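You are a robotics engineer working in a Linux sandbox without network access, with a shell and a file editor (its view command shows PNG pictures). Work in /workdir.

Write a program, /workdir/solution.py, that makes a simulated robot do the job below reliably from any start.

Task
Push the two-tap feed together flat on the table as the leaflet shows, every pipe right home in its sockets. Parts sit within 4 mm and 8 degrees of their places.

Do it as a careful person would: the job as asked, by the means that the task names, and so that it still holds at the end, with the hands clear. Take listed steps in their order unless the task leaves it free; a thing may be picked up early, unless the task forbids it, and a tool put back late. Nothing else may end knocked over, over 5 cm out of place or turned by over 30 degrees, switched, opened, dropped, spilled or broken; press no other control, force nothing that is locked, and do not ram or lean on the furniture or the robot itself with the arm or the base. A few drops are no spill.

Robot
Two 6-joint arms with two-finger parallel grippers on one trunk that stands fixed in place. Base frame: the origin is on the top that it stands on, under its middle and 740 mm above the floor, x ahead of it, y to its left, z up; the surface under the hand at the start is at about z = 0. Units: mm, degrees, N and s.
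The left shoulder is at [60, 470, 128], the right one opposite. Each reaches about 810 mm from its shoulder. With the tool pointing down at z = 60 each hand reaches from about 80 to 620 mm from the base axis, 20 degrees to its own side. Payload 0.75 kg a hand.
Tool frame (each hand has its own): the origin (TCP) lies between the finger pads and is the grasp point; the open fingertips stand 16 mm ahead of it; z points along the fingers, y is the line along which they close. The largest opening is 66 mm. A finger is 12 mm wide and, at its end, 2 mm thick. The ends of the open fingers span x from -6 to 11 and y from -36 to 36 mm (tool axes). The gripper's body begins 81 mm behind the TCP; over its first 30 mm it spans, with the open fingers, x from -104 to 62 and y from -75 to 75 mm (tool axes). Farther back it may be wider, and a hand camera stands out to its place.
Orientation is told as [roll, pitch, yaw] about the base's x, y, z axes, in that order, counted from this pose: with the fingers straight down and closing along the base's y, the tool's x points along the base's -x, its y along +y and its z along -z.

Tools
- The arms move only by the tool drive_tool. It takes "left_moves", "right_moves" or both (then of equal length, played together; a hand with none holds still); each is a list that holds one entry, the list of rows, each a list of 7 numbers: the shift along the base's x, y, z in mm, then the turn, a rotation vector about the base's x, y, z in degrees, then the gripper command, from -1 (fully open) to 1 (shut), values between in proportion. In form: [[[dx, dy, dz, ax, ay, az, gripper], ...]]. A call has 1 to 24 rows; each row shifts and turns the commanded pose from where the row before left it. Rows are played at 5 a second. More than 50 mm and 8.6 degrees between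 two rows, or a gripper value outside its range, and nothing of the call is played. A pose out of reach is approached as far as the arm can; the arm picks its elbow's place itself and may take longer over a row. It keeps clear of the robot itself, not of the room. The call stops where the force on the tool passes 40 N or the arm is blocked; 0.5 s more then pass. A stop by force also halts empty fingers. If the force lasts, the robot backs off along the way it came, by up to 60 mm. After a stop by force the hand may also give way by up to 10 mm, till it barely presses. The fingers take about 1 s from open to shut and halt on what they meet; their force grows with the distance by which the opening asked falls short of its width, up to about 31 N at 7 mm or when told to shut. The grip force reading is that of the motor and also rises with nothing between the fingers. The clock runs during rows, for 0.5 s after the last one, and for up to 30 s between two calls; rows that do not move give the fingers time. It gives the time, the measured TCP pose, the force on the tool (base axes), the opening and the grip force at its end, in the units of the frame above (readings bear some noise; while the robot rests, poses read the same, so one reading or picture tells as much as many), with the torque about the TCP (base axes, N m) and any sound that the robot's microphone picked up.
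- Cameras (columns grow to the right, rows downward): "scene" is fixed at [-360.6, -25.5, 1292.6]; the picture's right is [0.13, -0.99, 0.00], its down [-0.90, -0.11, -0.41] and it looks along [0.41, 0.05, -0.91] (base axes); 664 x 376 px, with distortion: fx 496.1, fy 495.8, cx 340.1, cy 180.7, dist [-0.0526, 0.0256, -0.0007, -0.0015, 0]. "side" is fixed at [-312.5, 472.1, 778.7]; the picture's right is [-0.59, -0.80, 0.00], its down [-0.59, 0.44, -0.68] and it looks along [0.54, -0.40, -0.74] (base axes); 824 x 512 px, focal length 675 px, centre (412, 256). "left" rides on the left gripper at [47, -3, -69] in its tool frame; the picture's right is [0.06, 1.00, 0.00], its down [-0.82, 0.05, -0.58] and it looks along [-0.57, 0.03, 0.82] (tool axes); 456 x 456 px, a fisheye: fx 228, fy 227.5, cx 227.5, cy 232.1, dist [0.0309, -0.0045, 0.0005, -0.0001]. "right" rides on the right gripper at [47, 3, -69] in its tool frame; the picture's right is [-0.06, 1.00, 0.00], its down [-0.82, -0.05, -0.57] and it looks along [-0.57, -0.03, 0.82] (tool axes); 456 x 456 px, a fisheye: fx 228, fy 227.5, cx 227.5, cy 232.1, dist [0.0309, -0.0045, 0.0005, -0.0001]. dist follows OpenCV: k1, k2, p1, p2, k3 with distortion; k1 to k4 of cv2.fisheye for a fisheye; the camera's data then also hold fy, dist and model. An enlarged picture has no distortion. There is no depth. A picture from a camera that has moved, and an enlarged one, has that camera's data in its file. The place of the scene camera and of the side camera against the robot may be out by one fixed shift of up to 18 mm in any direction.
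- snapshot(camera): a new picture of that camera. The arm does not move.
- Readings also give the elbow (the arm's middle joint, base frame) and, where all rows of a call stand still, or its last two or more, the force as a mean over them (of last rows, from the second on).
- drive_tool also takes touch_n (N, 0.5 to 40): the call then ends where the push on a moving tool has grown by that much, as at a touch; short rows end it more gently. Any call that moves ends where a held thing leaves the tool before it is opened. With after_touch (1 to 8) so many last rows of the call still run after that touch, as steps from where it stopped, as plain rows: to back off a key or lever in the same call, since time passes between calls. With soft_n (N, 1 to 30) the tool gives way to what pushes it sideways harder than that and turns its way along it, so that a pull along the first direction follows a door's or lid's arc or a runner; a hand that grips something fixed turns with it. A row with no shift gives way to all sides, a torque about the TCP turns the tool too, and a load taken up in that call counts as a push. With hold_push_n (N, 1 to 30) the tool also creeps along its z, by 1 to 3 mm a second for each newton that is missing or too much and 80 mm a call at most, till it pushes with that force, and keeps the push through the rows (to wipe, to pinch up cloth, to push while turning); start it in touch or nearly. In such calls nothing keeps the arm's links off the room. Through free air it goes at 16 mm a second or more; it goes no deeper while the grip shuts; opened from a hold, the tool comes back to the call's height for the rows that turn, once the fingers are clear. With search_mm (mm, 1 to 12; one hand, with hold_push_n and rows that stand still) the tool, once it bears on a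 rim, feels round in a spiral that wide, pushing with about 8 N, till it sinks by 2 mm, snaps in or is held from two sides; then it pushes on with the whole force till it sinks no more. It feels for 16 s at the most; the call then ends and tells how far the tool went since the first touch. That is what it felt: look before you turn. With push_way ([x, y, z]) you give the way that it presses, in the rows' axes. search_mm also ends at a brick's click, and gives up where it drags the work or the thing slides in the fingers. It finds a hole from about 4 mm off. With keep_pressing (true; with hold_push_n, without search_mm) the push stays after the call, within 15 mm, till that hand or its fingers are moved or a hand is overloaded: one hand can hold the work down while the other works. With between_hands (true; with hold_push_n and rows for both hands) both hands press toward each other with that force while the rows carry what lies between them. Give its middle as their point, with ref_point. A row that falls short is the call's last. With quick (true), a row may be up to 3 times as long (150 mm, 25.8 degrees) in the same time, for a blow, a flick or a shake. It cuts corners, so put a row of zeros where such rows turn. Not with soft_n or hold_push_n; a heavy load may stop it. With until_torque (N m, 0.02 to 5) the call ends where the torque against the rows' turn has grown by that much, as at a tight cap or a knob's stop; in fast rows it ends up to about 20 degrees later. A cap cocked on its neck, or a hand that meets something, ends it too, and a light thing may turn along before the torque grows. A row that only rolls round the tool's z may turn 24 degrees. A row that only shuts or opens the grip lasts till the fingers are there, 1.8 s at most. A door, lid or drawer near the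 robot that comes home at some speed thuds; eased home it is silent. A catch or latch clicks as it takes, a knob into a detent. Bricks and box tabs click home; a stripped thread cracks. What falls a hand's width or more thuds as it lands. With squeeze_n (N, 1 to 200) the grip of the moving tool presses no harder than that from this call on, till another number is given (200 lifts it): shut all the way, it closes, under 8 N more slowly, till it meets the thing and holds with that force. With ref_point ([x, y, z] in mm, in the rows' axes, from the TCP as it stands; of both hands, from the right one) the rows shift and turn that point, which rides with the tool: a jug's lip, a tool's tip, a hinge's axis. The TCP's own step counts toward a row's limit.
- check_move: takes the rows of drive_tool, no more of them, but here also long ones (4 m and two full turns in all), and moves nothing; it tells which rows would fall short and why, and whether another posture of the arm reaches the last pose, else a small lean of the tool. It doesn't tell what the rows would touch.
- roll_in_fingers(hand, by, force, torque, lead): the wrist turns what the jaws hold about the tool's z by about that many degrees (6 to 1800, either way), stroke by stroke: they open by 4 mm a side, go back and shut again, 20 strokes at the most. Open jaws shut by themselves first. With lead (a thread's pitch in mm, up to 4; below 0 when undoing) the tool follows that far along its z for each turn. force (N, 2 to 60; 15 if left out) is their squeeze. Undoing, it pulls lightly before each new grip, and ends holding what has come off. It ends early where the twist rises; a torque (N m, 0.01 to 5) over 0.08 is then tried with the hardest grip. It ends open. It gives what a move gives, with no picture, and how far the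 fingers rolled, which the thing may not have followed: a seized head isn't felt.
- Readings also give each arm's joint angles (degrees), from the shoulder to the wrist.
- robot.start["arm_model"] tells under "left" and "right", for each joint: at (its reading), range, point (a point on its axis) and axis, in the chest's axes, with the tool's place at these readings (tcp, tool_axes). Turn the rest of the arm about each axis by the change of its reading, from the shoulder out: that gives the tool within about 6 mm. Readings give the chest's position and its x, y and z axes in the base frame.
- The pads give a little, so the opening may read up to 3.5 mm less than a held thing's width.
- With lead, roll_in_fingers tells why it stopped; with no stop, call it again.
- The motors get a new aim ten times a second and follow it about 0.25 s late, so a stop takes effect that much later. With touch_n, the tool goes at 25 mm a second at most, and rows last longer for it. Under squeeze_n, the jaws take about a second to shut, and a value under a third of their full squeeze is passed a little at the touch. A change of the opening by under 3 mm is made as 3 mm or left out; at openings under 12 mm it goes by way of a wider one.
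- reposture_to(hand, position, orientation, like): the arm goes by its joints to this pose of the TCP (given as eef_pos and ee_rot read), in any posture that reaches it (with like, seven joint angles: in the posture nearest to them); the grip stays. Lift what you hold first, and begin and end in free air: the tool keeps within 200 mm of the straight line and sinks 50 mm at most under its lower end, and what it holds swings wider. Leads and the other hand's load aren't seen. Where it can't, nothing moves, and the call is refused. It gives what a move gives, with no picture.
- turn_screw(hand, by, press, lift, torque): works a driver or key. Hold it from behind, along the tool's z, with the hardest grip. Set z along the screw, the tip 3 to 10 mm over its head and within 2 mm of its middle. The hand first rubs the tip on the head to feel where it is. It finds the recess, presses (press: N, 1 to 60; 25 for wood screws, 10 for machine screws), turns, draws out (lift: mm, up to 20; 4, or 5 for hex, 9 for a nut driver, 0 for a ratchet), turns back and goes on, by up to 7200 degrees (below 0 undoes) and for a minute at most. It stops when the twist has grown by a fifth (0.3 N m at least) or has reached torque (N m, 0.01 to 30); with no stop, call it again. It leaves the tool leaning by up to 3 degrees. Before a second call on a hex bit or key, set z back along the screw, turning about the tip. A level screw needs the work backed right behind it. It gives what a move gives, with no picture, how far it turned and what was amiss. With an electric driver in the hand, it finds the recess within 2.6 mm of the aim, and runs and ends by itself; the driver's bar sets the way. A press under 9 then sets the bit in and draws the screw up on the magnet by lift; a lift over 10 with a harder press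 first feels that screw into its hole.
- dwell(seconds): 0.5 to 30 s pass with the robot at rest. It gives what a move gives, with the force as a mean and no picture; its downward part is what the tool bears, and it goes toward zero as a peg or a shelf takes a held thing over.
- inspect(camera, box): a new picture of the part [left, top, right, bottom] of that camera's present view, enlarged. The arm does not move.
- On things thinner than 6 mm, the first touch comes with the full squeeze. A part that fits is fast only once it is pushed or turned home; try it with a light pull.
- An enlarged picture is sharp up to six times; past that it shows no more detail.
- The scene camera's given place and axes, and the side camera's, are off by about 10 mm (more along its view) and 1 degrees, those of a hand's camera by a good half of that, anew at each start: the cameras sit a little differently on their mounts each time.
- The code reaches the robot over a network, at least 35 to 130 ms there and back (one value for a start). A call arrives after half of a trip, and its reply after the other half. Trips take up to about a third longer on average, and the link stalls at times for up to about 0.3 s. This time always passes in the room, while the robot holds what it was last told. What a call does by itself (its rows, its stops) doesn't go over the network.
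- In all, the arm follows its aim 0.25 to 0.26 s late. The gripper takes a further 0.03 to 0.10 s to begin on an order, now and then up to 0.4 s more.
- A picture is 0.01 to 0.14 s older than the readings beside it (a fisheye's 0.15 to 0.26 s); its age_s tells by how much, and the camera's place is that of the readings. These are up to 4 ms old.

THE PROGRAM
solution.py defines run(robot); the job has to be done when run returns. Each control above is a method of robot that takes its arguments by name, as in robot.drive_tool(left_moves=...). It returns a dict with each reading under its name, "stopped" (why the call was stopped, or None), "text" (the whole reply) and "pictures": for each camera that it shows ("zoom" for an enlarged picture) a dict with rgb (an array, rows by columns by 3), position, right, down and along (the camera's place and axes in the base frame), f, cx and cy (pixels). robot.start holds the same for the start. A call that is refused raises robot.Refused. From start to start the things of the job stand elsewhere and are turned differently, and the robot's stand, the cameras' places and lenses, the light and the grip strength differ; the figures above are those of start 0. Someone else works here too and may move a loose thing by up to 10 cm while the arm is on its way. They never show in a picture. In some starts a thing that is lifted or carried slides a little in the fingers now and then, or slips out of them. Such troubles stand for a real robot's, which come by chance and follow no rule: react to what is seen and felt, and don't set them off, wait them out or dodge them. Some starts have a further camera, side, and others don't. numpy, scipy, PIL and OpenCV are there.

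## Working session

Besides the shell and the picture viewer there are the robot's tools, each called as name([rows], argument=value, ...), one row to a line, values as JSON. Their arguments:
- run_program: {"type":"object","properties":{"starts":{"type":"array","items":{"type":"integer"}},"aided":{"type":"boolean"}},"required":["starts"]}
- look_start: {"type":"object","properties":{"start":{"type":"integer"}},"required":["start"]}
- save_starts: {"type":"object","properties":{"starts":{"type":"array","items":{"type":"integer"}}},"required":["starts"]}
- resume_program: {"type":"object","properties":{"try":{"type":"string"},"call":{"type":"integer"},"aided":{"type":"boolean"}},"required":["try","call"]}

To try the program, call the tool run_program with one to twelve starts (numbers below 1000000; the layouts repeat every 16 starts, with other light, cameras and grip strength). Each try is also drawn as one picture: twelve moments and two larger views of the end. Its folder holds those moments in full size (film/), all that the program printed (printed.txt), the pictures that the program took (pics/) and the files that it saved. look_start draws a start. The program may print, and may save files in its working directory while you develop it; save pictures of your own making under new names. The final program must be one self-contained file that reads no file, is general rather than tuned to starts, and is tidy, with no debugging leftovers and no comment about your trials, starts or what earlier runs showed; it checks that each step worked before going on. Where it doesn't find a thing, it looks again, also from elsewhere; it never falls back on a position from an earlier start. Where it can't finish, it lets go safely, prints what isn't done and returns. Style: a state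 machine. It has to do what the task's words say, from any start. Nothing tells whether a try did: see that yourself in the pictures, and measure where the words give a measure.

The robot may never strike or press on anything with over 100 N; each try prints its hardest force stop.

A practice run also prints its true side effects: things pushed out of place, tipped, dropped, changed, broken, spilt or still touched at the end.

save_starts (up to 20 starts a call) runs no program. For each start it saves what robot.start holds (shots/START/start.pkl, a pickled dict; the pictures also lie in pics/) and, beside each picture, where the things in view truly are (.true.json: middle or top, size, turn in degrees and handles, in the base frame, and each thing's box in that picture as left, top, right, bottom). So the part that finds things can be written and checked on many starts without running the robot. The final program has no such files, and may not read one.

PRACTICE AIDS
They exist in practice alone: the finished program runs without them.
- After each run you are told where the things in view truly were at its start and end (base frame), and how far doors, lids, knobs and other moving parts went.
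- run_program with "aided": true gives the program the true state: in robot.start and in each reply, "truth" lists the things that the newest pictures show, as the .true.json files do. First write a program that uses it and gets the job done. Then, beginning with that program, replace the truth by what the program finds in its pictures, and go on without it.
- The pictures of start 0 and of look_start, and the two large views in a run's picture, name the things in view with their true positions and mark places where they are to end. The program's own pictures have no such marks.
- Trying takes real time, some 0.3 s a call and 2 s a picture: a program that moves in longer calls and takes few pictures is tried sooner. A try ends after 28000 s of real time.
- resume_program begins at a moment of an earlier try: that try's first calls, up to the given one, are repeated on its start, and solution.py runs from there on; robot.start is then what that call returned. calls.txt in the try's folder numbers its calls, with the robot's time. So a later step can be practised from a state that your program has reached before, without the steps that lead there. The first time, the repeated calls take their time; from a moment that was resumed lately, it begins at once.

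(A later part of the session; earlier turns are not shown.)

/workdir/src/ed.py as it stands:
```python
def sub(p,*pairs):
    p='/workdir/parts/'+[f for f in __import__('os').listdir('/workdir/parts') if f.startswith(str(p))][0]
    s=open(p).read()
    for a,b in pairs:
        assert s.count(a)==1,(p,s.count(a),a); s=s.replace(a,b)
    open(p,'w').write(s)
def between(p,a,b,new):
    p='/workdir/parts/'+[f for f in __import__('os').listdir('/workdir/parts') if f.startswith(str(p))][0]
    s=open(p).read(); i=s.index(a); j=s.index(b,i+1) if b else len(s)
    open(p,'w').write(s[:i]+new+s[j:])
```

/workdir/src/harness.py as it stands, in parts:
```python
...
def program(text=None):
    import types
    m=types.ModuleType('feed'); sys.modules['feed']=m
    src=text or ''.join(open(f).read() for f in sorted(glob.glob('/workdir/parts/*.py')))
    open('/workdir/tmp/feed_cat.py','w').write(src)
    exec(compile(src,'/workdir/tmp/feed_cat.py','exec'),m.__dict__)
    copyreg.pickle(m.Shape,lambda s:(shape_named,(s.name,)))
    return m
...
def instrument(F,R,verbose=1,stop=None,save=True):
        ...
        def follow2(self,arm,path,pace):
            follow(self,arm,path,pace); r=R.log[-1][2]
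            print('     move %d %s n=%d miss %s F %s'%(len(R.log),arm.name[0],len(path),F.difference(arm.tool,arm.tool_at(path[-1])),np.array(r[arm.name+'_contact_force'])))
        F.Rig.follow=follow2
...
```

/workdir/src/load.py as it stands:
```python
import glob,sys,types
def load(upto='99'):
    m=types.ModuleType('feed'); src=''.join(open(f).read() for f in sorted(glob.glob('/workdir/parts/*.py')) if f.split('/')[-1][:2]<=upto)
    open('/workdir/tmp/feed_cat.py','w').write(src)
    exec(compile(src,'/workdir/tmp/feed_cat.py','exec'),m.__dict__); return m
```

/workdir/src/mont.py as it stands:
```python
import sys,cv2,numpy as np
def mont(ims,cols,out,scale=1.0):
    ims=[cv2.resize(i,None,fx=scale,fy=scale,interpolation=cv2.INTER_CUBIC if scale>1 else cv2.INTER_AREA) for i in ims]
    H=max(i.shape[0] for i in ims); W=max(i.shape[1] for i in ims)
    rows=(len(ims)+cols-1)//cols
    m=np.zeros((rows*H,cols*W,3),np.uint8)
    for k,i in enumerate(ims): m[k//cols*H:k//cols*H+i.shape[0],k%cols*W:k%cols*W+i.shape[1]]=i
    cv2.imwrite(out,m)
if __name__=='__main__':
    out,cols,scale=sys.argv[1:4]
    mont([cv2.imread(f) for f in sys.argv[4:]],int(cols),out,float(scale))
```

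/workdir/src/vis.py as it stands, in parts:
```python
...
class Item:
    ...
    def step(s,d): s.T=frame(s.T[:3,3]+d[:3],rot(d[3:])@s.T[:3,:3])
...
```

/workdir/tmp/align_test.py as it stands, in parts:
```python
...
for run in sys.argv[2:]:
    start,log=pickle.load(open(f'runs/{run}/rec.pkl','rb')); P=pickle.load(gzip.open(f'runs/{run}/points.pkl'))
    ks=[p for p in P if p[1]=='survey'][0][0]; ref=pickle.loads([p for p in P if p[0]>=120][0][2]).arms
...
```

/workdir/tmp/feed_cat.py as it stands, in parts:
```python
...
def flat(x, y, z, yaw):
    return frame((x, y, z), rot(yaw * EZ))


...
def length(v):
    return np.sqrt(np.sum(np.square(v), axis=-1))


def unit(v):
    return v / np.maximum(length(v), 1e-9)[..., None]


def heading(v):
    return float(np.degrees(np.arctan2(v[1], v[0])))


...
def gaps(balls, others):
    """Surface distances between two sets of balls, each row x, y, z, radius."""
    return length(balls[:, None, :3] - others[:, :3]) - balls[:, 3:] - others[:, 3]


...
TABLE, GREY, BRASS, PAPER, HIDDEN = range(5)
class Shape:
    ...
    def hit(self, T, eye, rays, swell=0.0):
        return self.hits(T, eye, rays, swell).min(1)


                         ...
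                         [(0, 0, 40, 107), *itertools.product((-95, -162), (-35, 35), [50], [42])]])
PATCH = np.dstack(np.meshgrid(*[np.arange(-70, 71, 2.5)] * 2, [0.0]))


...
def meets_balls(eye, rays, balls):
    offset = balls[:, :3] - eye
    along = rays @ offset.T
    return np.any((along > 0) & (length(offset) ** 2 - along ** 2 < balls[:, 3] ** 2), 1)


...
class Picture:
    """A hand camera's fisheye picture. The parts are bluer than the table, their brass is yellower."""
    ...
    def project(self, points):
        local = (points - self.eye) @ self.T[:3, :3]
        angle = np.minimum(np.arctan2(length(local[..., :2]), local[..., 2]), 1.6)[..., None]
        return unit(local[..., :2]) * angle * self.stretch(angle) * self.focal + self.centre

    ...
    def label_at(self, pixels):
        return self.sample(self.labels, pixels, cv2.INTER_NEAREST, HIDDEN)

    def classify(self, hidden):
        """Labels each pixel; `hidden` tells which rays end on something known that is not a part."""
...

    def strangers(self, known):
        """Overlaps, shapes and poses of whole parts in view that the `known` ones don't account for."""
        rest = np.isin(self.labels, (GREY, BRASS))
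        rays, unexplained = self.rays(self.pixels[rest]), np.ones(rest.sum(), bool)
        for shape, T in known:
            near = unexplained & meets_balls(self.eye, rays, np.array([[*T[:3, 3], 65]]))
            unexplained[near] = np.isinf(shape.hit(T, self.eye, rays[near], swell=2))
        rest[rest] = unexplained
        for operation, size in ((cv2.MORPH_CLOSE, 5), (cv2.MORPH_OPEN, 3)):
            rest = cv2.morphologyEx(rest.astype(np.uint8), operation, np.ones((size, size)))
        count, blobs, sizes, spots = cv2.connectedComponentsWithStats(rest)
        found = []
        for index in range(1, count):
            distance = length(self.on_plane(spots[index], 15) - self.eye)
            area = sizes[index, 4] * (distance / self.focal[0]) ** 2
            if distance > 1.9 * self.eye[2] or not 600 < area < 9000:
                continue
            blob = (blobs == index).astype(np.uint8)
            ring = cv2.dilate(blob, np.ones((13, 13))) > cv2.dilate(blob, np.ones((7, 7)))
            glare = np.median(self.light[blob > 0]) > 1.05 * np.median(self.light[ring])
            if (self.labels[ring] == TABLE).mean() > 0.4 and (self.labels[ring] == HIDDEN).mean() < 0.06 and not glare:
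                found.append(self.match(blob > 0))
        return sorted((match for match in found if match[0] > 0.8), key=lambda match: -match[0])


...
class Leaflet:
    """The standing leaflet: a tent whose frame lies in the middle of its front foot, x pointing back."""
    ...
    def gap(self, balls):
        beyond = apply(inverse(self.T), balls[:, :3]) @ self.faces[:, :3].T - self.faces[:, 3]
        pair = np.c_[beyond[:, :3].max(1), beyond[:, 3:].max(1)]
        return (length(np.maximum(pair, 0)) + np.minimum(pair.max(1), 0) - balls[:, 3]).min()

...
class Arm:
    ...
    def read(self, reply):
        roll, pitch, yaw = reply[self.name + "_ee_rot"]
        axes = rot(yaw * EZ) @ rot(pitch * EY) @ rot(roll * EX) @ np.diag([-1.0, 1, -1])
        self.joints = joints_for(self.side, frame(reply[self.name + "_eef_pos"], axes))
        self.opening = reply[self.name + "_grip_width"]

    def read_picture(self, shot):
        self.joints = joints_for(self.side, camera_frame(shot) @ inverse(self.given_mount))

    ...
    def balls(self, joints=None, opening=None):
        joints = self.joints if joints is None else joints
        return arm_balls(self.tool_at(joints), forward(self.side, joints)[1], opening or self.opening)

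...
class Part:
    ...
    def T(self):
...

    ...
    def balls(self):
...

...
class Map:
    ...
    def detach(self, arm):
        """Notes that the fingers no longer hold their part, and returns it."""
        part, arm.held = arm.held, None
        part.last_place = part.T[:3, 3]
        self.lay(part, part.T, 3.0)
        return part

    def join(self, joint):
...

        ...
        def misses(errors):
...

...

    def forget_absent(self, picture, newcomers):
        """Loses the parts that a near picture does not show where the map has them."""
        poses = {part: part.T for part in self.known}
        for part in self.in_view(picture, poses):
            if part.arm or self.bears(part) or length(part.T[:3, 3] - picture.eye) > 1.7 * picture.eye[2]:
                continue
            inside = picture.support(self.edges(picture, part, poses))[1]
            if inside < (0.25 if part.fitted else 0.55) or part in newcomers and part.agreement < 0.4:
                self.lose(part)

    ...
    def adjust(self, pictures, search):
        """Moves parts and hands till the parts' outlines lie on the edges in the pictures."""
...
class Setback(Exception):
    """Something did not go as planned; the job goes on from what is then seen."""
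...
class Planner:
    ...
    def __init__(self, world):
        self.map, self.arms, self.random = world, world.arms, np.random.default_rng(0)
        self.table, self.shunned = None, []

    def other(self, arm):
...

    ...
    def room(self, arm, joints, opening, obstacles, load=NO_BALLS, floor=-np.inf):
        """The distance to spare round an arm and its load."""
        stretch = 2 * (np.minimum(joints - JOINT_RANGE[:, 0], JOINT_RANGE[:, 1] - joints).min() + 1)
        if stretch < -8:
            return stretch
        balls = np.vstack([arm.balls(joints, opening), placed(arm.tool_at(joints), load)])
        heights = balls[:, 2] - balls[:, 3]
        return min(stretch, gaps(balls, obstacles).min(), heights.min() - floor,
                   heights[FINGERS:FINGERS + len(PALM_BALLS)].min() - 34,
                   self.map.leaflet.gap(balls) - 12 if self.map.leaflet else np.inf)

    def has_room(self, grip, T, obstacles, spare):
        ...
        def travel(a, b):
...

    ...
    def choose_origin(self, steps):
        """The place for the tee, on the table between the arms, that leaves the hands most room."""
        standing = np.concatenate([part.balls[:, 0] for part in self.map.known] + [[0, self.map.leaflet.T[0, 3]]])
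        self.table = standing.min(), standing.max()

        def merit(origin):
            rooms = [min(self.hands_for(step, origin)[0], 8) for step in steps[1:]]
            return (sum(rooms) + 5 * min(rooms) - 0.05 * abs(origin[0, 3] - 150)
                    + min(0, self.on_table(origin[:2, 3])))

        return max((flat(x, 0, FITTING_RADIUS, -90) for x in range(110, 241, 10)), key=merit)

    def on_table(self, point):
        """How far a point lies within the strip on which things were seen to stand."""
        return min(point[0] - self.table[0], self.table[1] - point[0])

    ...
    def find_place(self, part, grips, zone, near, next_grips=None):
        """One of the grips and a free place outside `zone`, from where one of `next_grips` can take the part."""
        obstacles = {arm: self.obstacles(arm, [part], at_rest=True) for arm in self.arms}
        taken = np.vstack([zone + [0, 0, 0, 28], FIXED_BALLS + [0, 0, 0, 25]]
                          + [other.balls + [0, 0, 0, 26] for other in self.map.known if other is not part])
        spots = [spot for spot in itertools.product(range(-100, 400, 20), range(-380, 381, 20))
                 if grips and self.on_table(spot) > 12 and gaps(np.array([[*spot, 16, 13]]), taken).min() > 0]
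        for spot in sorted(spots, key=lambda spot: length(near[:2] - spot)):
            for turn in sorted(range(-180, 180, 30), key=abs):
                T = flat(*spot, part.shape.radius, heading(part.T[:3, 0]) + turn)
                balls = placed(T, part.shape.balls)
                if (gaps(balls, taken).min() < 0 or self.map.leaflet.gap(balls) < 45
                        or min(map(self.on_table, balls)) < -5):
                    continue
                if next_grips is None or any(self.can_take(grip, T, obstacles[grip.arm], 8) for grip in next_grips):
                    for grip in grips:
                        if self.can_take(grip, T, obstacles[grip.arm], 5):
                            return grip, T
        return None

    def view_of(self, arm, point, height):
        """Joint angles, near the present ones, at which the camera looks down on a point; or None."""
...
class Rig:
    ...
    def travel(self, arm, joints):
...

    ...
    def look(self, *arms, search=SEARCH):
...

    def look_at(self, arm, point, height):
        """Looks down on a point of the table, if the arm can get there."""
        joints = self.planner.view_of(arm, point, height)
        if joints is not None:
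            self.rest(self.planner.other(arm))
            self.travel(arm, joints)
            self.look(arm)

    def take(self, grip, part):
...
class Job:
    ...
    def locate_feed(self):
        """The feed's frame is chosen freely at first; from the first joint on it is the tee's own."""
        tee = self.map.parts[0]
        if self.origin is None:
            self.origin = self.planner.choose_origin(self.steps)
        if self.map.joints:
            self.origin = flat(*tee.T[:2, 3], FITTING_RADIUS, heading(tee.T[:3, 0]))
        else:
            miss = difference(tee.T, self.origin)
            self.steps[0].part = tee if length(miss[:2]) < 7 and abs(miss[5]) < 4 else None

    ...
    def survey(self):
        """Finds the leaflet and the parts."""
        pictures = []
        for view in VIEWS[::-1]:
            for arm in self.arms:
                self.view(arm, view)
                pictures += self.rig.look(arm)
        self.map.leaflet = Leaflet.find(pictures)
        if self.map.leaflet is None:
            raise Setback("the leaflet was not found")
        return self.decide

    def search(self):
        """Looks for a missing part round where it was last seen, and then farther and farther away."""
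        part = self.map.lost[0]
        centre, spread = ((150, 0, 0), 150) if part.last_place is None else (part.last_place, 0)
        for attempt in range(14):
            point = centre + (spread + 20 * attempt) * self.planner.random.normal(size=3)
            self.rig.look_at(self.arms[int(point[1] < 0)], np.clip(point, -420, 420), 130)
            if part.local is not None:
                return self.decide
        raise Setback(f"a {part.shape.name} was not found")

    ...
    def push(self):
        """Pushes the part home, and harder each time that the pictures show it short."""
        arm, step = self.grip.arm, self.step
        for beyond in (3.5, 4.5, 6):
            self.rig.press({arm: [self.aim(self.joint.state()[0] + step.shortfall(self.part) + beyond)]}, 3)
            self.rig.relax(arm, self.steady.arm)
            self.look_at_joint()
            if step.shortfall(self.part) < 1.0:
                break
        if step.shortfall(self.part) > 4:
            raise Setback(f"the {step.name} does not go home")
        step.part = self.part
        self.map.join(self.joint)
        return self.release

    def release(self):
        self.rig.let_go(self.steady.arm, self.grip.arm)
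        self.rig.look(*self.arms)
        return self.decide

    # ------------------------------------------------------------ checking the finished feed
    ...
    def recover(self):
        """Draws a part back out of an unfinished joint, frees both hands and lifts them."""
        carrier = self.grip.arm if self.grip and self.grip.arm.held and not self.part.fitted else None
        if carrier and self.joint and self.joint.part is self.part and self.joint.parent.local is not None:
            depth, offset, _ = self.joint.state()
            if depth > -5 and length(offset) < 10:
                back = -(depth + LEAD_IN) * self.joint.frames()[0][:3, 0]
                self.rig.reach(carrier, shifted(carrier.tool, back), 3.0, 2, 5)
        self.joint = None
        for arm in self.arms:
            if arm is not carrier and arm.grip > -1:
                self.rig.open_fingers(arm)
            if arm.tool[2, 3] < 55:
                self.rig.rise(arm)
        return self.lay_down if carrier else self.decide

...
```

View /workdir/tmp/m.png

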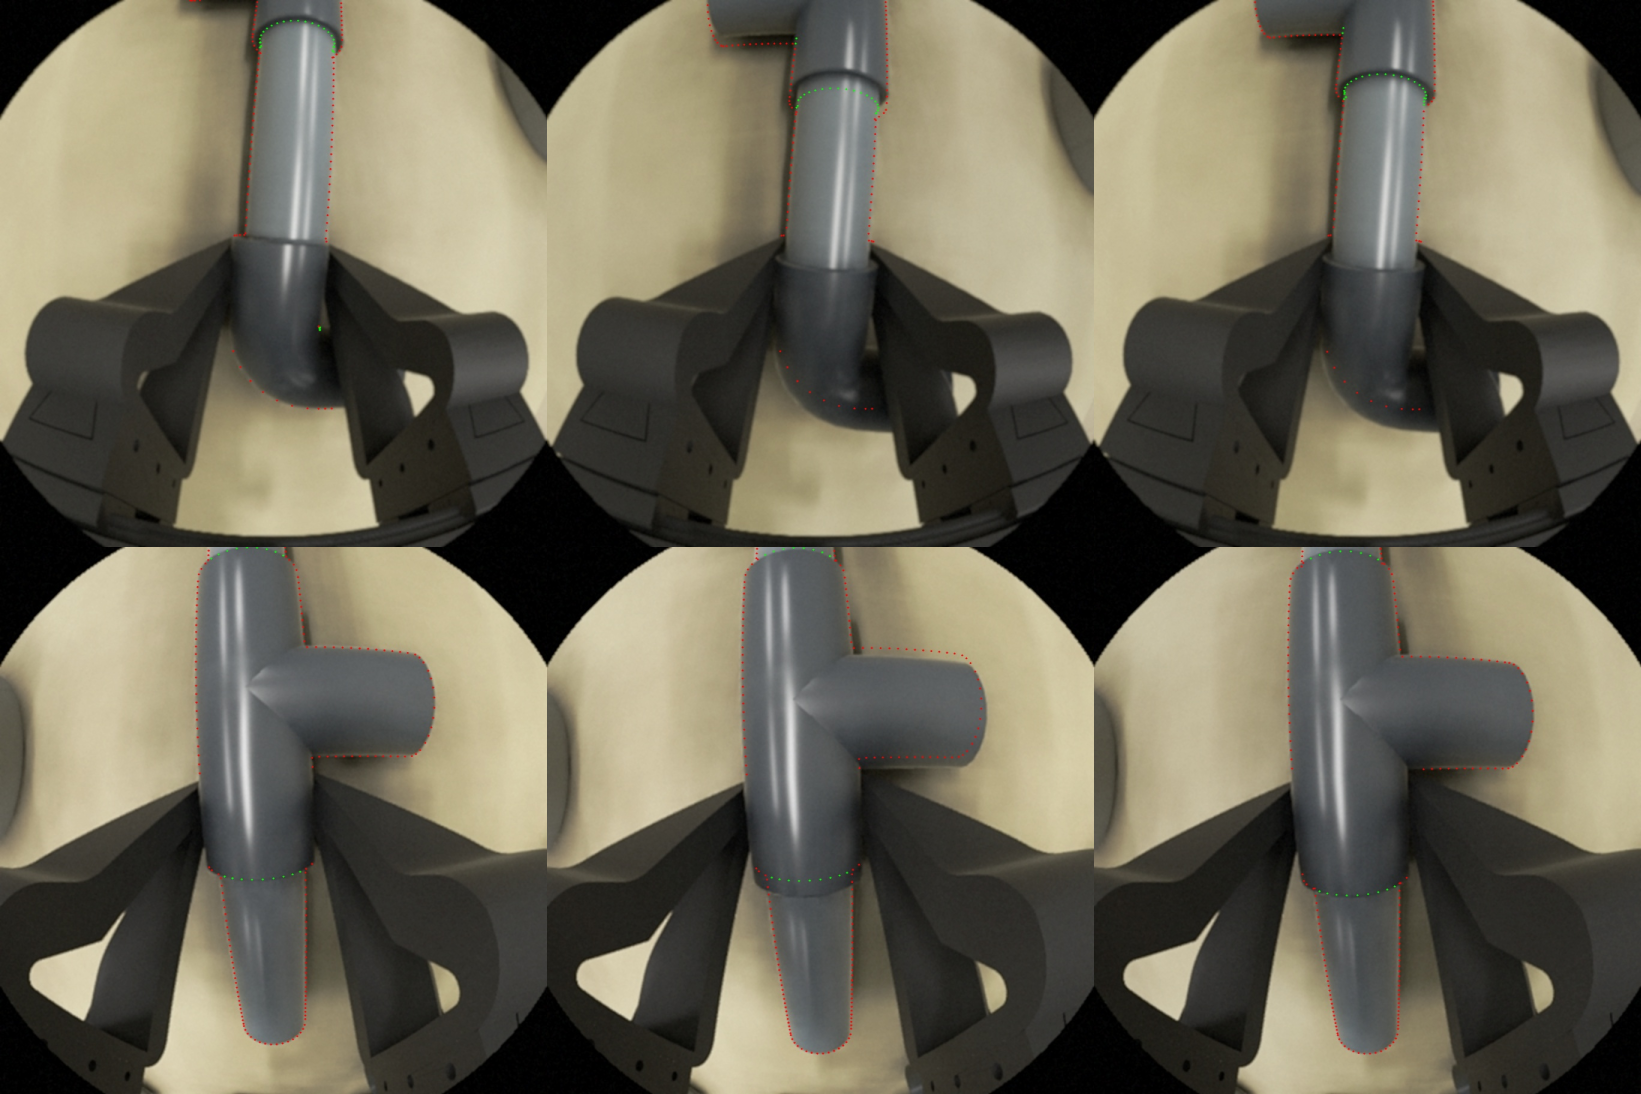

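```bash
cd /workdir && cat tmp/t5.py; cat src/rec.py; cat src/replay.py | head -60
```

```text
import sys,pickle,gzip; sys.path[:0]=['src','tmp']
import harness,numpy as np
F=harness.program(); np.set_printoptions(precision=1,suppress=True,linewidth=200)
for run in sys.argv[1:]:
    start,log=pickle.load(open(f'runs/{run}/rec.pkl','rb'))
    for k,(n,kw,r) in enumerate(log):
        key=[x for x in r if 'out of reach' in x]
        if key:
            print(run,k+1,key,r[key[0]]); side='right' if 'right' in key[0] else 'left'
            prev=[x for x in log[:k] if x[0]=='drive_tool'][-1][2]
            for q in (prev,r): print('  ',q[side+'_eef_pos'],q[side+'_ee_rot'],q[side+'_joint angles'],'other',q[('left' if side=='right' else 'right')+'_eef_pos'])
            rows=np.array(kw[side+'_moves'][0]); print('  rows',len(rows),rows.sum(0))
"""dev harness: records every call"""
import pickle,time,numpy as np,cv2
class Recorder:
    def __init__(s,robot,keep=True):
        s._r=robot; s.start=robot.start; s.Refused=robot.Refused; s.log=[]; s.truth=robot.start.get('truth'); s.keep=keep
    def __getattr__(s,name):
        f=getattr(s._r,name)
        def call(**kw):
            r=f(**kw)
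            if r.get('truth') is not None and r.get('pictures'): s.truth=r['truth']
            c={k:v for k,v in r.items() if k!='pictures'}
            c['pictures']={k:dict(p,rgb=cv2.imencode('.png',np.ascontiguousarray(p['rgb']))[1]) for k,p in (r.get('pictures') or {}).items()} if s.keep else {}
            s.log.append((name,kw,c)); return r
        return call
    def save(s,name='rec.pkl'): pickle.dump((s.start,s.log),open(name,'wb'))
def load(path):
    start,log=pickle.load(open(path,'rb'))
    for n,kw,r in log:
        for p in r['pictures'].values(): p['rgb']=cv2.imdecode(p['rgb'],1)
    return start,log
"""feeds a recorded try's readings and pictures to the present Map, from a checkpoint on"""
import sys,pickle,gzip,time,os; sys.path.insert(0,'/workdir/src')
import harness,rec,dv; import numpy as np,cv2
def replay(run,first,last,verbose=1,hook=None,F=None,save=()):
    F=F or harness.program(); path=f'/workdir/runs/{run}'
    start,log=pickle.load(open(path+'/rec.pkl','rb')); points=pickle.load(gzip.open(path+'/points.pkl'))
    k0,_,blob=[p for p in points if p[0]<=first][-1]; job=pickle.loads(blob); M=job.map; arms=M.arms
    if not hasattr(M,'stir'): M.stir=0.
    for p in M.known: p.last_place=p.T[:3,3]
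    slides=[]; fs=F.Map.find_slides
    def fs2(self,pics):
        before={p:p.T for p in self.known}; r=fs(self,pics)
        slides.extend('%s slid %.0f'%(p.shape.name,F.length((p.T-T)[:3,3])) for p,T in before.items() if F.length((p.T-T)[:3,3])>1); return r
    F.Map.find_slides=fs2
    pics=[]; stats=[]
    for k in range(k0,min(last,len(log))):
        name,kw,r=log[k]
        if name=='snapshot':
            a=arms[kw['camera']=='right']; s=dict(r['pictures'][a.name]); s['rgb']=cv2.imdecode(s['rgb'],1); a.read_picture(s); pics.append((F.Picture(s,a),r.get('truth') or [])); pics[-1][0].classify(M.hidden)
            if k+1<len(log) and log[k+1][0]=='snapshot' and len(pics)<2 and log[k+1][1]!=kw and not any(p[0]==k+1 for p in points): continue
            t=time.time(); M.observe([p for p,_ in pics],F.SEARCH); t=time.time()-t; truth=sum([x for _,x in pics],[])
            seen=[p for p in M.known if p.seen>12]; e=np.array([dv.part_error(p,truth) for p in seen]).reshape(-1,3); ok=np.isfinite(e[:,0])&(F.length(e)<40)
            e=e[ok]; seen=[p for p,o in zip(seen,ok) if o]; e=e-np.median(e,0) if len(e) else e
            agree=sum(p.seen for p in seen)/max(1,sum(p.seen/p.agreement for p in seen)); worst=F.length(e).max() if len(e) else 0
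            stats.append((k+1,agree,worst,t))
            if verbose>1 or verbose and (slides or worst>2.5 or agree<.55): print(k+1,'agree %.2f worst %.1f'%(agree,worst),seen and seen[F.length(e).argmax()].shape.name,*slides,'lost %d'%len(M.lost) if M.lost else '')
            if hook: hook(k+1,M,[p for p,_ in pics],truth)
            if k+1 in save:
                for p,_ in pics: cv2.imwrite(f'/workdir/tmp/r{k+1}_{p.arm.name}.png',dv.overlay(M,p,2,gamma=.8)); cv2.imwrite(f'/workdir/tmp/l{k+1}_{p.arm.name}.png',dv.overlay(M,p,2,True,gamma=.8))
            pics=[]; slides.clear()
        elif name=='drive_tool':
            for a in arms:
                a.read(r); rows=kw.get(a.name+'_moves')
                if not rows: continue
                g=rows[0][-1][6]
                if g==1 and a.grip<1 and 21<a.opening<34:
                    M.attach(min((p for p in M.known if p.shape.is_pipe==(a.opening<27.5) and not p.arm),key=lambda p:F.length(p.balls[:,:3]-a.tool[:3,3]).min()),a)
                elif a.held and (g<1 or a.opening<18):
                    p=a.held; T=p.T; a.held=None; M.lay(p,T,3.0)
                elif a.held and len(rows[0])>12 and not a.held.fitted: M.blur(a.held,[3,0,2,0,3,0])
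                a.grip=g
        for kk,_,blob in points:
            if kk==k+1:
                O=pickle.loads(blob).map
                for p,o in zip(M.parts,O.parts):
                    p.fitted=o.fitted
                    if p.shape.is_pipe and p.local is not None and o.local is not None and p.T[:3,0]@o.T[:3,0]<0: p.local=p.local@F.flat(0,0,0,180)
                M.joints=[F.Joint(M.parts[O.parts.index(j.part)],j.port,M.parts[O.parts.index(j.parent)],j.parent_port) for j in O.joints]
                if M.leaflet is None: M.leaflet=O.leaflet
    F.Map.find_slides=fs
    s=np.array(stats); print(run,len(s),'looks; agree',np.percentile(s[:,1],[0,10,50]).round(2).tolist(),'worst',np.percentile(s[:,2],[50,90,100]).round(1).tolist(),'time %.1f'%s[:,3].mean())
    return M
if __name__=='__main__': replay(sys.argv[1],int(sys.argv[2]),int(sys.argv[3]),int(sys.argv[4]) if len(sys.argv)>4 else 1,save=list(map(int,sys.argv[5:])))
```

```bash
cd /workdir && cat > tmp/t6.py <<'E'
import sys,pickle,gzip; sys.path[:0]=['src','tmp']
import harness,numpy as np
F=harness.program(); np.set_printoptions(precision=0,suppress=True,linewidth=200)
for run in sys.argv[1:]:
    start,log=pickle.load(open(f'runs/{run}/rec.pkl','rb')); points=pickle.load(gzip.open(f'runs/{run}/points.pkl'))
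    for k,(n,kw,r) in enumerate(log):
        if r.get('stopped'):
            print(run,k+1,r['stopped'][:70]); side='right' if 'right' in r['stopped'] else 'left'
            prev=[x for x in log[:k] if x[0]=='drive_tool'][-1][2]
            for q in (prev,r): print('  ',q[side+'_eef_pos'],q[side+'_ee_rot'],q[side+'_joint angles'],'elbow',q[side+'_elbow'],'F',q[side+'_contact_force'],q[side+'_moment'],'other',q[('left' if side=='right' else 'right')+'_eef_pos'])
            rows=np.array(kw[side+'_moves'][0]); print('  rows',len(rows),rows.sum(0)); print('  ',r['text'][:600].replace('\n',' | ') if '-v' in sys.argv else '')
            job=pickle.loads([p for p in points if p[0]==k+1][0][2]); a=job.arms[side=='right']; B=a.balls()
            for name,O in dict(mast=F.MAST_BALLS,column=F.COLUMN_BALLS,plinth=F.PLINTH_BALLS,other=job.planner.other(a).balls()).items():
                g=F.gaps(B,O); i,j=np.unravel_index(g.argmin(),g.shape); print('   gap',name,g.min().round(),i,B[i],O[j])
            print('   leaflet',job.map.leaflet.gap(B).round(),job.map.leaflet.T[:3,3],F.heading(job.map.leaflet.T[:3,0]),'lowest',(B[:,2]-B[:,3]).min())
E
python tmp/t6.py 032_start4101; sed -n 1,12p runs/032_start4101/log.txt | cut -c1-150
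```

```text
032_start4101 115 stopped in row 18 (left hand): the force on the tool passed its limit 
   [-19.5, 247.7, 348.0] [-2.6, -13.4, -39.5] [120.4, -22.8, 0.0, 90.4, -13.3, 107.2, 76.0] elbow [90.9, 523.1, 427.8] F [1.2, 2.3, -2.5] [0.1, -0.02, 0.03] other [227.8, -340.3, 171.7]
   [-249.3, 160.7, 318.4] [18.4, -1.9, -149.0] [143.2, 16.2, 0.0, 52.6, -18.9, 106.5, -11.8] elbow [-53.0, 385.1, 399.0] F [-3.2, -3.9, 5.5] [-0.1, 0.32, -0.07] other [227.7, -340.3, 171.6]
  rows 24 [-310.  -96. -100.   10.  -41. -152.  -21.]
   
   gap mast 214.0 23 [-219.  143.  423.   17.] [  0.   0. 420.  30.]
   gap column 196.0 36 [-53. 386. 400.  45.] [ 60. 470. 125.  68.]
   gap plinth 234.0 36 [-53. 386. 400.  45.] [ 60. 470.  40. 107.]
   gap other 581.0 5 [-229.  144.  387.   24.] [ 171. -317.  266.   17.]
   leaflet 43.0 [-96. -40.   0.] -177.00000000000003 lowest 292.3126294259859
032_start4101 511 stopped in row 7 (left hand): the force on the tool passed its limit a
   [-217.3, 324.0, 235.5] [0.2, 6.0, -49.3] [148.4, -9.4, 0.0, 99.3, 6.0, 89.3, 99.0] elbow [52.1, 465.0, 434.0] F [3.3, 2.1, -2.6] [-0.06, 0.08, 0.04] other [228.9, -346.2, 172.3]
   [-295.2, 374.0, 215.7] [2.1, 6.2, -69.9] [161.5, 2.7, 0.0, 89.3, 6.3, 89.9, 91.3] elbow [-10.0, 446.9, 425.1] F [3.9, -0.5, 4.0] [-0.17, 0.78, 0.01] other [228.9, -346.1, 172.3]
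  rows 17 [-210.  -95. -106.    1.   -1.  -43.  -17.]
   
   gap mast 329.0 27 [-261.  287.  310.   30.] [  0.   0. 300.  30.]
   gap column 196.0 36 [-10. 446. 425.  45.] [ 60. 470. 125.  68.]
   gap plinth 184.0 0 [-265.  394.  208.    5.] [-102.  435.   50.   42.]
   gap other 698.0 27 [-261.  287.  310.   30.] [ 168. -319.  263.   17.]
   leaflet 110.0 [-96. -40.   0.] -177.00000000000003 lowest 199.97464344291407
032_start4101 628 stopped in row 2 (left hand): the force on the tool passed its limit a
   [-319.2, 202.6, 289.2] [0.9, 7.0, -36.1] [141.8, 25.4, 0.0, 42.3, 7.6, 111.1, 108.4] elbow [-83.1, 357.0, 374.1] F [28.7, 16.2, -4.7] [-0.74, 1.32, 0.34] other [228.1, -345.2, 174.3]
   [-315.6, 193.9, 287.7] [0.3, 7.1, -42.3] [140.7, 26.1, 0.0, 41.3, 7.7, 111.6, 101.2] elbow [-84.1, 351.9, 371.1] F [6.5, 3.6, 3.0] [-0.24, 0.52, -0.02] other [228.1, -345.2, 174.3]
  rows 13 [ -24.  -67. -164.    3.    1.  -55.  -13.]
   
   gap mast 215.0 27 [-242.  132.  381.   30.] [  0.   0. 380.  30.]
   gap column 195.0 36 [-84. 352. 371.  45.] [ 60. 470. 125.  68.]
   gap plinth 227.0 36 [-84. 352. 371.  45.] [ 60. 470.  40. 107.]
   gap other 572.0 27 [-242.  132.  381.   30.] [ 169. -317.  266.   17.]
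   leaflet 83.0 [-96. -40.   0.] -177.00000000000003 lowest 272.7767083980665
[0] DECIDE     (0s) 
[0] CALIBRATE     (0s) 
     move 1 l n=1 miss [-0.2 -0.7 -1.5  1.  -0.2 -0.3] F [-1.9  2.7 -2. ]
     move 3 r n=1 miss [-0.7  0.3 -2.7 -0.9 -0.2  0.1] F [0.9 0.9 0.5]
     move 5 r n=1 miss [-1.5 -0.1  2.2  0.9  1.  -0.2] F [-0.4 -0.3  1.1]
     move 7 l n=1 miss [ 0.1  1.4  1.2 -1.3  0.9  0.3] F [ 0.1 -0.5 -0.8]
     move 9 l n=1 miss [-1.1  0.9 -1.1  1.   1.1 -0.1] F [-0.7  0.1 -0.4]
     move 11 r n=1 miss [-0.1 -0.1 -0.5 -0.9  0.6 -0. ] F [-1.1  0.1 -0.2]
     move 13 l n=1 miss [-1.2 -0.2 -3.3  1.4  0.1  0.4] F [ 0.7 -1.3 -0.7]
     move 15 r n=1 miss [-1.1 -2.9 -3.9 -1.2  0.1 -0. ] F [-1.1 -2.1 -2.2]
     move 18 r n=1 miss [ 2.3 -1.2 -2.  -0.5 -1.4 -1.2] F [ 0.6 -0.5 -1.4]
     move 21 l n=1 miss [ 2.8  2.2 -3.3  0.9 -1.8  1.3] F [-0.7  1.2 -1.9]
```

```bash
cd /workdir && cp -r parts tmp/parts_032 && cat > tmp/e16.py <<'E'
import sys; sys.path.insert(0,'src')
from ed import *
sub(40,('''    def strangers(self, known):
        """Overlaps, shapes and poses of whole parts in view that the `known` ones don't account for."""
        rest = np.isin(self.labels, (GREY, BRASS))
        rays, unexplained = self.rays(self.pixels[rest]), np.ones(rest.sum(), bool)
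        for shape, T in known:
            near = unexplained & meets_balls(self.eye, rays, np.array([[*T[:3, 3], 65]]))
            unexplained[near] = np.isinf(shape.hit(T, self.eye, rays[near], swell=2))
        rest[rest] = unexplained
''','''    def misses(self, pixels, known):
        """Which pixels lie beside all the `known` shapes and poses."""
        rays, beside = self.rays(pixels), np.ones(pixels.shape[:-1], bool)
        for shape, T in known:
            near = beside & meets_balls(self.eye, rays, np.array([[*T[:3, 3], 65]]))
            beside[near] = np.isinf(shape.hit(T, self.eye, rays[near], swell=2))
        return beside

    def seek(self, shape, known):
        """How well, and at what pose, a shape fits best under the camera, though it may touch other things."""
        below = np.r_[self.eye[:2], shape.radius]
        cells, rays = below + WIDE_PATCH, unit(below + PATCH - self.eye).reshape(-1, 3)
        pixels = self.project(cells)
        labels = np.where(self.misses(pixels.reshape(-1, 2), known).reshape(cells.shape[:2]),
                          self.label_at(pixels), HIDDEN)

        def attempt(yaw):
            hits = shape.hits(flat(*below, yaw), self.eye, rays).reshape(*PATCH.shape[:2], -1)
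            covered = np.isfinite(hits.min(2)).astype(np.uint8)
            ring = cv2.dilate(covered, np.ones((7, 7))) > cv2.dilate(covered, np.ones((3, 3)))
            expected = np.where(covered, shape.tubes[hits.argmin(2), 7], TABLE)
            weights = 0.7 * covered / covered.sum() + 0.3 * ring / ring.sum()
            score = sum(cv2.filter2D(1.0 * (labels == label), -1, weights * (expected == label),
                                     borderType=cv2.BORDER_CONSTANT) for label in (TABLE, GREY, BRASS))
            return score.max(), flat(*cells.reshape(-1, 3)[score.argmax()], yaw)

        return max(map(attempt, range(0, 360, 10)), key=lambda entry: entry[0])

    def strangers(self, known):
        """Overlaps, shapes and poses of whole parts in view that the `known` ones don't account for."""
        rest = np.isin(self.labels, (GREY, BRASS))
        rest[rest] = self.misses(self.pixels[rest], known)
'''),('''PATCH = np.dstack(np.meshgrid(*[np.arange(-70, 71, 2.5)] * 2, [0.0]))
''','''PATCH, WIDE_PATCH = (np.dstack(np.meshgrid(*[np.arange(-size, size + 1, 2.5)] * 2, [0.0])) for size in (70, 150))
'''))
E
python tmp/e16.py && cat src/dv.py | head -40; cat > tmp/seek_test.py <<'E'
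import sys,pickle,gzip,time; sys.path[:0]=['src','tmp']
import harness,numpy as np,cv2,dv
F=harness.program(); np.set_printoptions(precision=0,suppress=True,linewidth=200)
run,a,b=sys.argv[1],int(sys.argv[2]),int(sys.argv[3])
start,log=pickle.load(open(f'runs/{run}/rec.pkl','rb')); points=pickle.load(gzip.open(f'runs/{run}/points.pkl'))
for k in range(a,b):
    n,kw,r=log[k]
    if n=='drive_tool': last=r
    if n!='snapshot': continue
    job=pickle.loads([p for p in points if p[0]<=k][-1][2]); M=job.map
    for arm in M.arms: arm.read([x for x in log[:k] if x[0]=='drive_tool'][-1][2])
    arm=M.arms[kw['camera']=='right']; s=dict(r['pictures'][arm.name]); s['rgb']=cv2.imdecode(s['rgb'],1); arm.read_picture(s); P=F.Picture(s,arm); P.classify(M.hidden)
    out='%d eye %s'%(k+1,P.eye); t=time.time()
    for shape in F.KIT:
        sc,T=P.seek(shape,[(p.shape,p.T) for p in M.known]); out+=' | %s%s %.2f'%(shape.name[:5],'*' if any(p.shape is shape for p in M.lost) else '',sc)
        if sc>.75: out+=' %s %.0f'%(T[:2,3],F.heading(T[:3,0]))
    print(out,'%.1fs'%(time.time()-t))
E
export OMP_NUM_THREADS=1; python tmp/seek_test.py 032_start30 298 345; python tmp/seek_test.py 032_start4101 82 112;  python tmp/seek_test.py 032_start4101 347 400
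```

```text
import numpy as np,cv2
from mont import mont
np.set_printoptions(precision=1,suppress=True,linewidth=200)
NAMES={'long pipe':'long pipe','short pipe':'short pipe','feed elbow':'elbow','feed tee':'tee','brass-ended socket':'socket'}
def true_origin(t):
    c=np.array(t['centre'],float); a=np.radians(t['yaw']); u=np.array([np.cos(a),np.sin(a),0]); v=np.array([-u[1],u[0],0])
    return c-15.5*v if t['name']=='feed tee' else c-15.5*(u+v) if t['name']=='feed elbow' else c
def part_error(part,truth):
    c=[true_origin(t) for t in truth if NAMES.get(t['name'])==part.shape.name]
    return min((part.T[:3,3]-x for x in c),key=np.linalg.norm) if c else np.full(3,np.nan)
def overlay(M,pic,scale=2,labels=False,gamma=1):
    im=((pic.rgb[...,::-1]/255)**gamma*255).astype(np.uint8)
    if labels and pic.labels is not None:
        col=np.array([[0,0,0],[255,0,0],[0,255,255],[255,255,255],[80,0,80]],np.uint8)[pic.labels]; im=np.where((pic.labels>0)[...,None],im//2+col//2,im)
    im=cv2.resize(im,None,fx=scale,fy=scale,interpolation=cv2.INTER_CUBIC)
    poses={p:p.T for p in M.known}
    for p in M.in_view(pic,poses):
        e=M.edges(pic,p,poses)
        for u,f in zip(e['pixel'],e['free']): cv2.circle(im,tuple(int(round(x)) for x in ((u+.5)*scale-.5)*16),16,(0,0,255) if f else (0,255,0),-1,cv2.LINE_AA,4)
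    return im
300 eye [ 80. 134. 214.] | tee 0.50 | long  0.58 | elbow* 0.64 | short 0.77 [212. 176.] 80 | socke 0.64 0.7s
302 eye [ 95. 152. 211.] | tee 0.44 | long  0.51 | elbow* 0.54 | short 0.65 | socke 0.64 0.7s
304 eye [ 83.  88. 213.] | tee 0.70 | long  0.85 [210. 161.] 80 | elbow* 0.72 | short 0.86 [210. 161.] 80 | socke 0.67 0.7s
306 eye [205. 106. 212.] | tee 0.72 | long  0.94 [202. 121.] 80 | elbow* 0.93 [215. 199.] -100 | short 0.94 [200. 106.] 80 | socke 0.71 0.7s
308 eye [ 18. 185. 217.] | tee 0.59 | long  0.59 | elbow* 0.69 | short 0.72 | socke 0.63 0.7s
310 eye [172.  99. 208.] | tee 0.76 [227. 174.] 50 | long  0.93 [202. 122.] 80 | elbow* 0.92 [217. 199.] -100 | short 0.92 [200. 107.] 80 | socke 0.68 0.7s
312 eye [-74. 123. 223.] | tee 0.50 | long  0.62 | elbow* 0.59 | short 0.76 [-189.  118.] 80 | socke 0.60 0.7s
314 eye [ 89. 378. 225.] | tee 0.70 | long  0.83 [117. 406.] 40 | elbow* 0.78 [ 92. 376.] 60 | short 0.82 [107. 396.] 40 | socke 0.63 0.7s
316 eye [134. 225. 213.] | tee 0.67 | long  0.74 | elbow* 0.82 [229. 205.] -120 | short 0.91 [236. 190.] 0 | socke 0.70 0.7s
321 eye [  61. -134.  206.] | tee 0.47 | long  0.58 | elbow* 0.53 | short 0.69 | socke 0.53 0.7s
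323 eye [ 409. -120.  194.] | tee 0.30 | long  0.32 | elbow* 0.30 | short 0.32 | socke 0.30 0.7s
326 eye [-215.  -49.  205.] | tee 0.47 | long  0.59 | elbow* 0.53 | short 0.69 | socke 0.57 0.7s
329 eye [-154.  219.  208.] | tee 0.48 | long  0.58 | elbow* 0.55 | short 0.71 | socke 0.62 0.7s
333 eye [162.  97. 220.] | tee 0.63 | long * 0.89 [202. 119.] 80 | elbow* 0.65 | short 0.90 [200. 104.] 80 | socke 0.65 0.7s
335 eye [187.  86. 221.] | tee 0.72 | long * 0.95 [202. 119.] 80 | elbow* 0.86 [212. 194.] -90 | short 0.95 [199. 106.] 80 | socke 0.66 0.7s
337 eye [144.  47. 223.] | tee 0.72 | long * 0.95 [202. 119.] 80 | elbow* 0.79 [209. 182.] -90 | short 0.96 [199. 104.] 80 | socke 0.68 0.7s
339 eye [177.  79. 223.] | tee 0.76 [227. 172.] 50 | long * 0.96 [202. 122.] 80 | elbow* 0.94 [215. 197.] -100 | short 0.95 [200. 107.] 80 | socke 0.70 0.7s
341 eye [244. 102. 220.] | tee 0.68 | long * 0.90 [201. 117.] 80 | elbow* 0.79 [211. 192.] -90 | short 0.94 [199. 102.] 80 | socke 0.71 0.7s
343 eye [200.  62. 221.] | tee 0.71 | long * 0.94 [200. 120.] 80 | elbow* 0.88 [215. 197.] -100 | short 0.94 [197. 105.] 80 | socke 0.67 0.7s
84 eye [ 208. -132.  201.] | tee* 0.87 [ 296. -124.] -90 | long  0.84 [ 298. -127.] 90 | elbow 0.87 [ 296. -124.] -90 | short 0.84 [ 316. -122.] 0 | socke 0.67 0.7s
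86 eye [ 182. -139.  206.] | tee* 0.77 [ 294. -124.] -90 | long  0.85 [ 299. -124.] 90 | elbow 0.76 [ 314. -124.] 150 | short 0.83 [ 299. -109.] 100 | socke 0.67 0.7s
88 eye [ 152. -131.  206.] | tee* 0.52 | long  0.65 | elbow 0.52 | short 0.65 | socke 0.55 0.7s
90 eye [ 150. -200.  205.] | tee* 0.32 | long  0.41 | elbow 0.39 | short 0.48 | socke 0.46 0.7s
95 eye [240. 127. 202.] | tee* 0.44 | long  0.50 | elbow 0.50 | short 0.61 | socke 0.52 0.7s
97 eye [311. 161. 202.] | tee* 0.48 | long  0.54 | elbow 0.55 | short 0.67 | socke 0.58 0.7s
99 eye [-31. 146. 207.] | tee* 0.30 | long  0.30 | elbow 0.30 | short 0.30 | socke 0.30 0.7s
101 eye [271.  71. 200.] | tee* 0.56 | long  0.62 | elbow 0.66 | short 0.78 [378. -37.] 100 | socke 0.66 0.7s
104 eye [ 265. -131.  212.] | tee* 0.88 [ 290. -126.] -90 | long  0.87 [ 290. -126.] 90 | elbow 0.88 [ 292. -128.] 10 | short 0.84 [ 292. -138.] 90 | socke 0.69 0.7s
106 eye [ 188. -210.  211.] | tee* 0.83 [ 291. -123.] -90 | long  0.84 [ 293. -120.] 90 | elbow 0.82 [ 291. -123.] 0 | short 0.84 [ 296. -105.] 100 | socke 0.66 0.7s
108 eye [171. -47. 212.] | tee* 0.49 | long  0.59 | elbow 0.59 | short 0.76 [ 298. -152.] 100 | socke 0.66 0.7s
110 eye [117. -65. 212.] | tee* 0.30 | long  0.30 | elbow 0.30 | short 0.30 | socke 0.30 0.7s
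112 eye [278. -93. 210.] | tee* 0.80 [ 290. -128.] -80 | long  0.87 [ 290. -128.] 100 | elbow 0.79 [ 315. -131.] 140 | short 0.86 [ 293. -143.] 90 | socke 0.70 0.7s
349 eye [ 137. -215.  207.] | tee 0.37 | long * 0.45 | elbow 0.50 | short 0.55 | socke 0.61 0.7s
351 eye [ 142. -268.  212.] | tee 0.53 | long * 0.60 | elbow 0.65 | short 0.82 [  17. -336.] 140 | socke 0.64 0.7s
353 eye [ 109. -178.  209.] | tee 0.48 | long * 0.53 | elbow 0.61 | short 0.71 | socke 0.65 0.7s
355 eye [ 201. -193.  212.] | tee 0.30 | long * 0.30 | elbow 0.30 | short 0.30 | socke 0.30 0.7s
357 eye [  74. -153.  208.] | tee 0.33 | long * 0.35 | elbow 0.36 | short 0.38 | socke 0.42 0.7s
359 eye [ -14. -288.  212.] | tee 0.55 | long * 0.70 | elbow 0.63 | short 0.79 [  -9. -318.] 140 | socke 0.67 0.7s
361 eye [  67. -216.  201.] | tee 0.75 [   5. -326.] -40 | long * 0.94 [   2. -328.] 140 | elbow 0.75 | short 0.95 [  -8. -318.] 140 | socke 0.71 0.7s
363 eye [  58. -274.  206.] | tee 0.77 [  45. -389.] 20 | long * 0.94 [   3. -327.] 140 | elbow 0.79 [  95. -374.] -150 | short 0.95 [  -7. -319.] 140 | socke 0.67 0.7s
365 eye [ 143. -127.  200.] | tee 0.30 | long * 0.30 | elbow 0.30 | short 0.30 | socke 0.30 0.8s
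367 eye [ 126. -292.  208.] | tee 0.76 [  46. -390.] 20 | long * 0.81 [ 119. -402.] 140 | elbow 0.79 [ 114. -385.] 180 | short 0.81 [ 114. -397.] 140 | socke 0.63 0.7s
369 eye [ -30. -255.  208.] | tee 0.71 | long * 0.86 [   5. -328.] 140 | elbow 0.73 | short 0.90 [  -8. -318.] 140 | socke 0.65 0.7s
373 eye [-32.  92. 201.] | tee 0.30 | long * 0.30 | elbow 0.30 | short 0.30 | socke 0.30 0.7s
376 eye [-142. -414.  205.] | tee 0.71 | long * 0.77 [ -65. -432.] 0 | elbow 0.75 [ -27. -449.] 60 | short 0.78 [ -70. -432.] 0 | socke 0.64 0.7s
380 eye [ 113. -215.  207.] | tee 0.38 | long * 0.43 | elbow 0.43 | short 0.49 | socke 0.58 0.8s
382 eye [ 112. -232.  214.] | tee 0.47 | long * 0.56 | elbow 0.59 | short 0.61 | socke 0.54 0.7s
384 eye [ 171. -198.  207.] | tee 0.30 | long * 0.30 | elbow 0.30 | short 0.30 | socke 0.30 0.8s
386 eye [ 170. -207.  215.] | tee 0.30 | long * 0.30 | elbow 0.30 | short 0.30 | socke 0.30 0.8s
388 eye [  31. -218.  212.] | tee 0.45 | long * 0.55 | elbow 0.58 | short 0.74 | socke 0.61 0.7s
390 eye [  41. -178.  208.] | tee 0.30 | long * 0.30 | elbow 0.30 | short 0.30 | socke 0.30 0.8s
392 eye [ 107. -211.  213.] | tee 0.39 | long * 0.44 | elbow 0.46 | short 0.52 | socke 0.60 0.8s
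395 eye [ 41. 141. 202.] | tee 0.30 | long * 0.30 | elbow 0.30 | short 0.30 | socke 0.30 0.8s
398 eye [  46. -161.  201.] | tee 0.30 | long * 0.30 | elbow 0.30 | short 0.30 | socke 0.30 0.8s
400 eye [301. -38. 207.] | tee 0.52 | long * 0.57 | elbow 0.58 | short 0.69 | socke 0.58 0.7s
```

```bash
cd /workdir && cat > tmp/e17.py <<'E'
import sys; sys.path.insert(0,'src')
from ed import *
sub(60,('''        part.last_place = part.T[:3, 3]
        self.lay(part, part.T, 3.0)
''','''        part.last_place = (part.last_place + part.T[:3, 3]) / 2
        self.lay(part, part.T, 3.0)
'''),('''    def forget_absent(self, picture, newcomers):''','''    def seek_lost(self, picture):
        """Finds lost parts that touch something else, the bigger kinds first."""
        for part in self.lost:
            score, T = picture.seek(part.shape, [(other.shape, other.T) for other in self.known])
            if score > 0.85:
                self.lay(part, T, 5.0)
                self.adjust([picture], SEARCH)
                part.last_place = part.T[:3, 3]
                self.forget_absent(picture, [part])

    def forget_absent(self, picture, newcomers):'''))
sub(70,('''        self.table, self.shunned = None, []
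''','''        self.table, self.shunned = (-400, 700), []
'''),('''                   heights[FINGERS:FINGERS + len(PALM_BALLS)].min() - 34,
''','''                   heights[FINGERS:FINGERS + len(PALM_BALLS)].min() - 34,
                   (self.on_table(balls.T) - balls[:, 3]).min() + Leaflet.DEPTH,
'''),('''        return min(point[0] - self.table[0], self.table[1] - point[0])''','''        return np.minimum(point[0] - self.table[0], self.table[1] - point[0])'''),
('''"""The distance to spare round an arm and its load."""''','''"""The distance to spare round an arm and its load. There may be a wall behind the leaflet."""'''),
('''or min(map(self.on_table, balls)) < -5)''','''or self.on_table(balls.T).min() < -5)'''),
('''        standing = np.concatenate([part.balls[:, 0] for part in self.map.known] + [[0, self.map.leaflet.T[0, 3]]])
        self.table = standing.min(), standing.max()

''','''
'''),
('''    def on_table(self, point):''','''    def note_table(self):
        standing = np.concatenate([part.balls[:, 0] for part in self.map.known] + [[0, self.map.leaflet.T[0, 3]]])
        self.table = standing.min(), standing.max()

    def on_table(self, point):'''))
sub(80,('''        """Looks down on a point of the table, if the arm can get there."""
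        joints = self.planner.view_of(arm, point, height)
        if joints is not None:
            self.rest(self.planner.other(arm))
            self.travel(arm, joints)
            self.look(arm)
''','''        """Looks down on a point of the table, if the arm can get there; returns the pictures taken."""
        joints = self.planner.view_of(arm, point, height)
        if joints is None:
            return []
        self.rest(self.planner.other(arm))
        self.travel(arm, joints)
        return self.look(arm)
'''))
sub(90,('''            raise Setback("the leaflet was not found")
''','''            raise Setback("the leaflet was not found")
        self.planner.note_table()
'''),('''        if self.origin is None:
            self.origin =''','''        if self.origin is None:
            self.planner.note_table()
            self.origin ='''),('''            self.rig.look_at(self.arms[int(point[1] < 0)], np.clip(point, -420, 420), 130)
''','''            point[:2] = np.clip(point[0], *self.planner.table), np.clip(point[1], -420, 420)
            for picture in self.rig.look_at(self.arms[int(point[1] < 0)], point, 130):
                self.map.seek_lost(picture)
'''),('''        """Draws a part back out of an unfinished joint, frees both hands and lifts them."""
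''','''        """Leaves a part in its joint if it is well in, else draws it back; then frees the hands and lifts them."""
'''),('''            if depth > -5 and length(offset) < 10:
''','''            if depth > 10 and length(offset) < 6:
                self.count_as_fitted()
                carrier = None
            elif depth > -5 and length(offset) < 10:
'''),('''            raise Setback(f"the {step.name} does not go home")
        step.part = self.part
        self.map.join(self.joint)
        return self.release

    def release(self):
''','''            raise Setback(f"the {step.name} does not go home")
        return self.release

    def count_as_fitted(self):
        self.step.part = self.part
        self.map.join(self.joint)

    def release(self):
        self.count_as_fitted()
'''))
E
python tmp/e17.py && sed -n 1,40p tmp/plan.py
```

```text
import sys,time,pickle,json,glob; sys.path.insert(0,'src')
import load; from dv import *
F=load.load('70')
def setup(n):
    st=pickle.load(open(f'shots/{n}/start.pkl','rb')); T=json.load(open(f'shots/{n}/pics/000_scene.true.json'))['things']
    for f in glob.glob(f'shots/{n}/pics/*.true.json'):
        for t in json.load(open(f))['things']:
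            if not any(t['centre']==u['centre'] for u in T): T.append(t)
    arms=[F.Arm(h,i,st) for i,h in enumerate(('left','right'))]; M=F.Map(arms)
    for t in T:
        if 'leaflet' in t['name']:
            M.leaflet=F.Leaflet(F.flat(*t['centre'][:2],0,t['yaw']+90)@F.frame((-96.5,0,0)))
        elif t['name'] in NAMES:
            p=[p for p in M.parts if p.shape.name==NAMES[t['name']] and p.local is None][0]
            M.lay(p,F.flat(*true_origin(t),t['yaw']+(0 if t['name'] in('feed tee','feed elbow') else 90)))
    if M.leaflet is None: M.leaflet=F.Leaflet(F.flat(*{4:(-187,-51),5:(-173,-37)}.get(n,(-200,0)),0,180)@F.frame((-96.5,0,0)))
    return M,T
if __name__=='__main__':
  for n in map(int,sys.argv[1:]):
    M,T=setup(n); P=F.Planner(M); steps=F.leaflet_steps(); t0=time.time()
    o=P.choose_origin(steps); H=[P.hands_for(s,o) for s in steps[1:]]
    print(n,len(M.known),'leaf',M.leaflet.T[:2,3],'X0',o[0,3],'hull %.0f'%P.on_table(o[:2,3]),np.array([h[0] for h in H]),[int(round(np.degrees(np.arccos(-h[1].T[2,2])))) for h in H],'%.1fs'%(time.time()-t0),[(t['name'],t['centre'][:2]) for t in T if t['name'] not in NAMES and 'leaflet' not in t['name']][:0])
```

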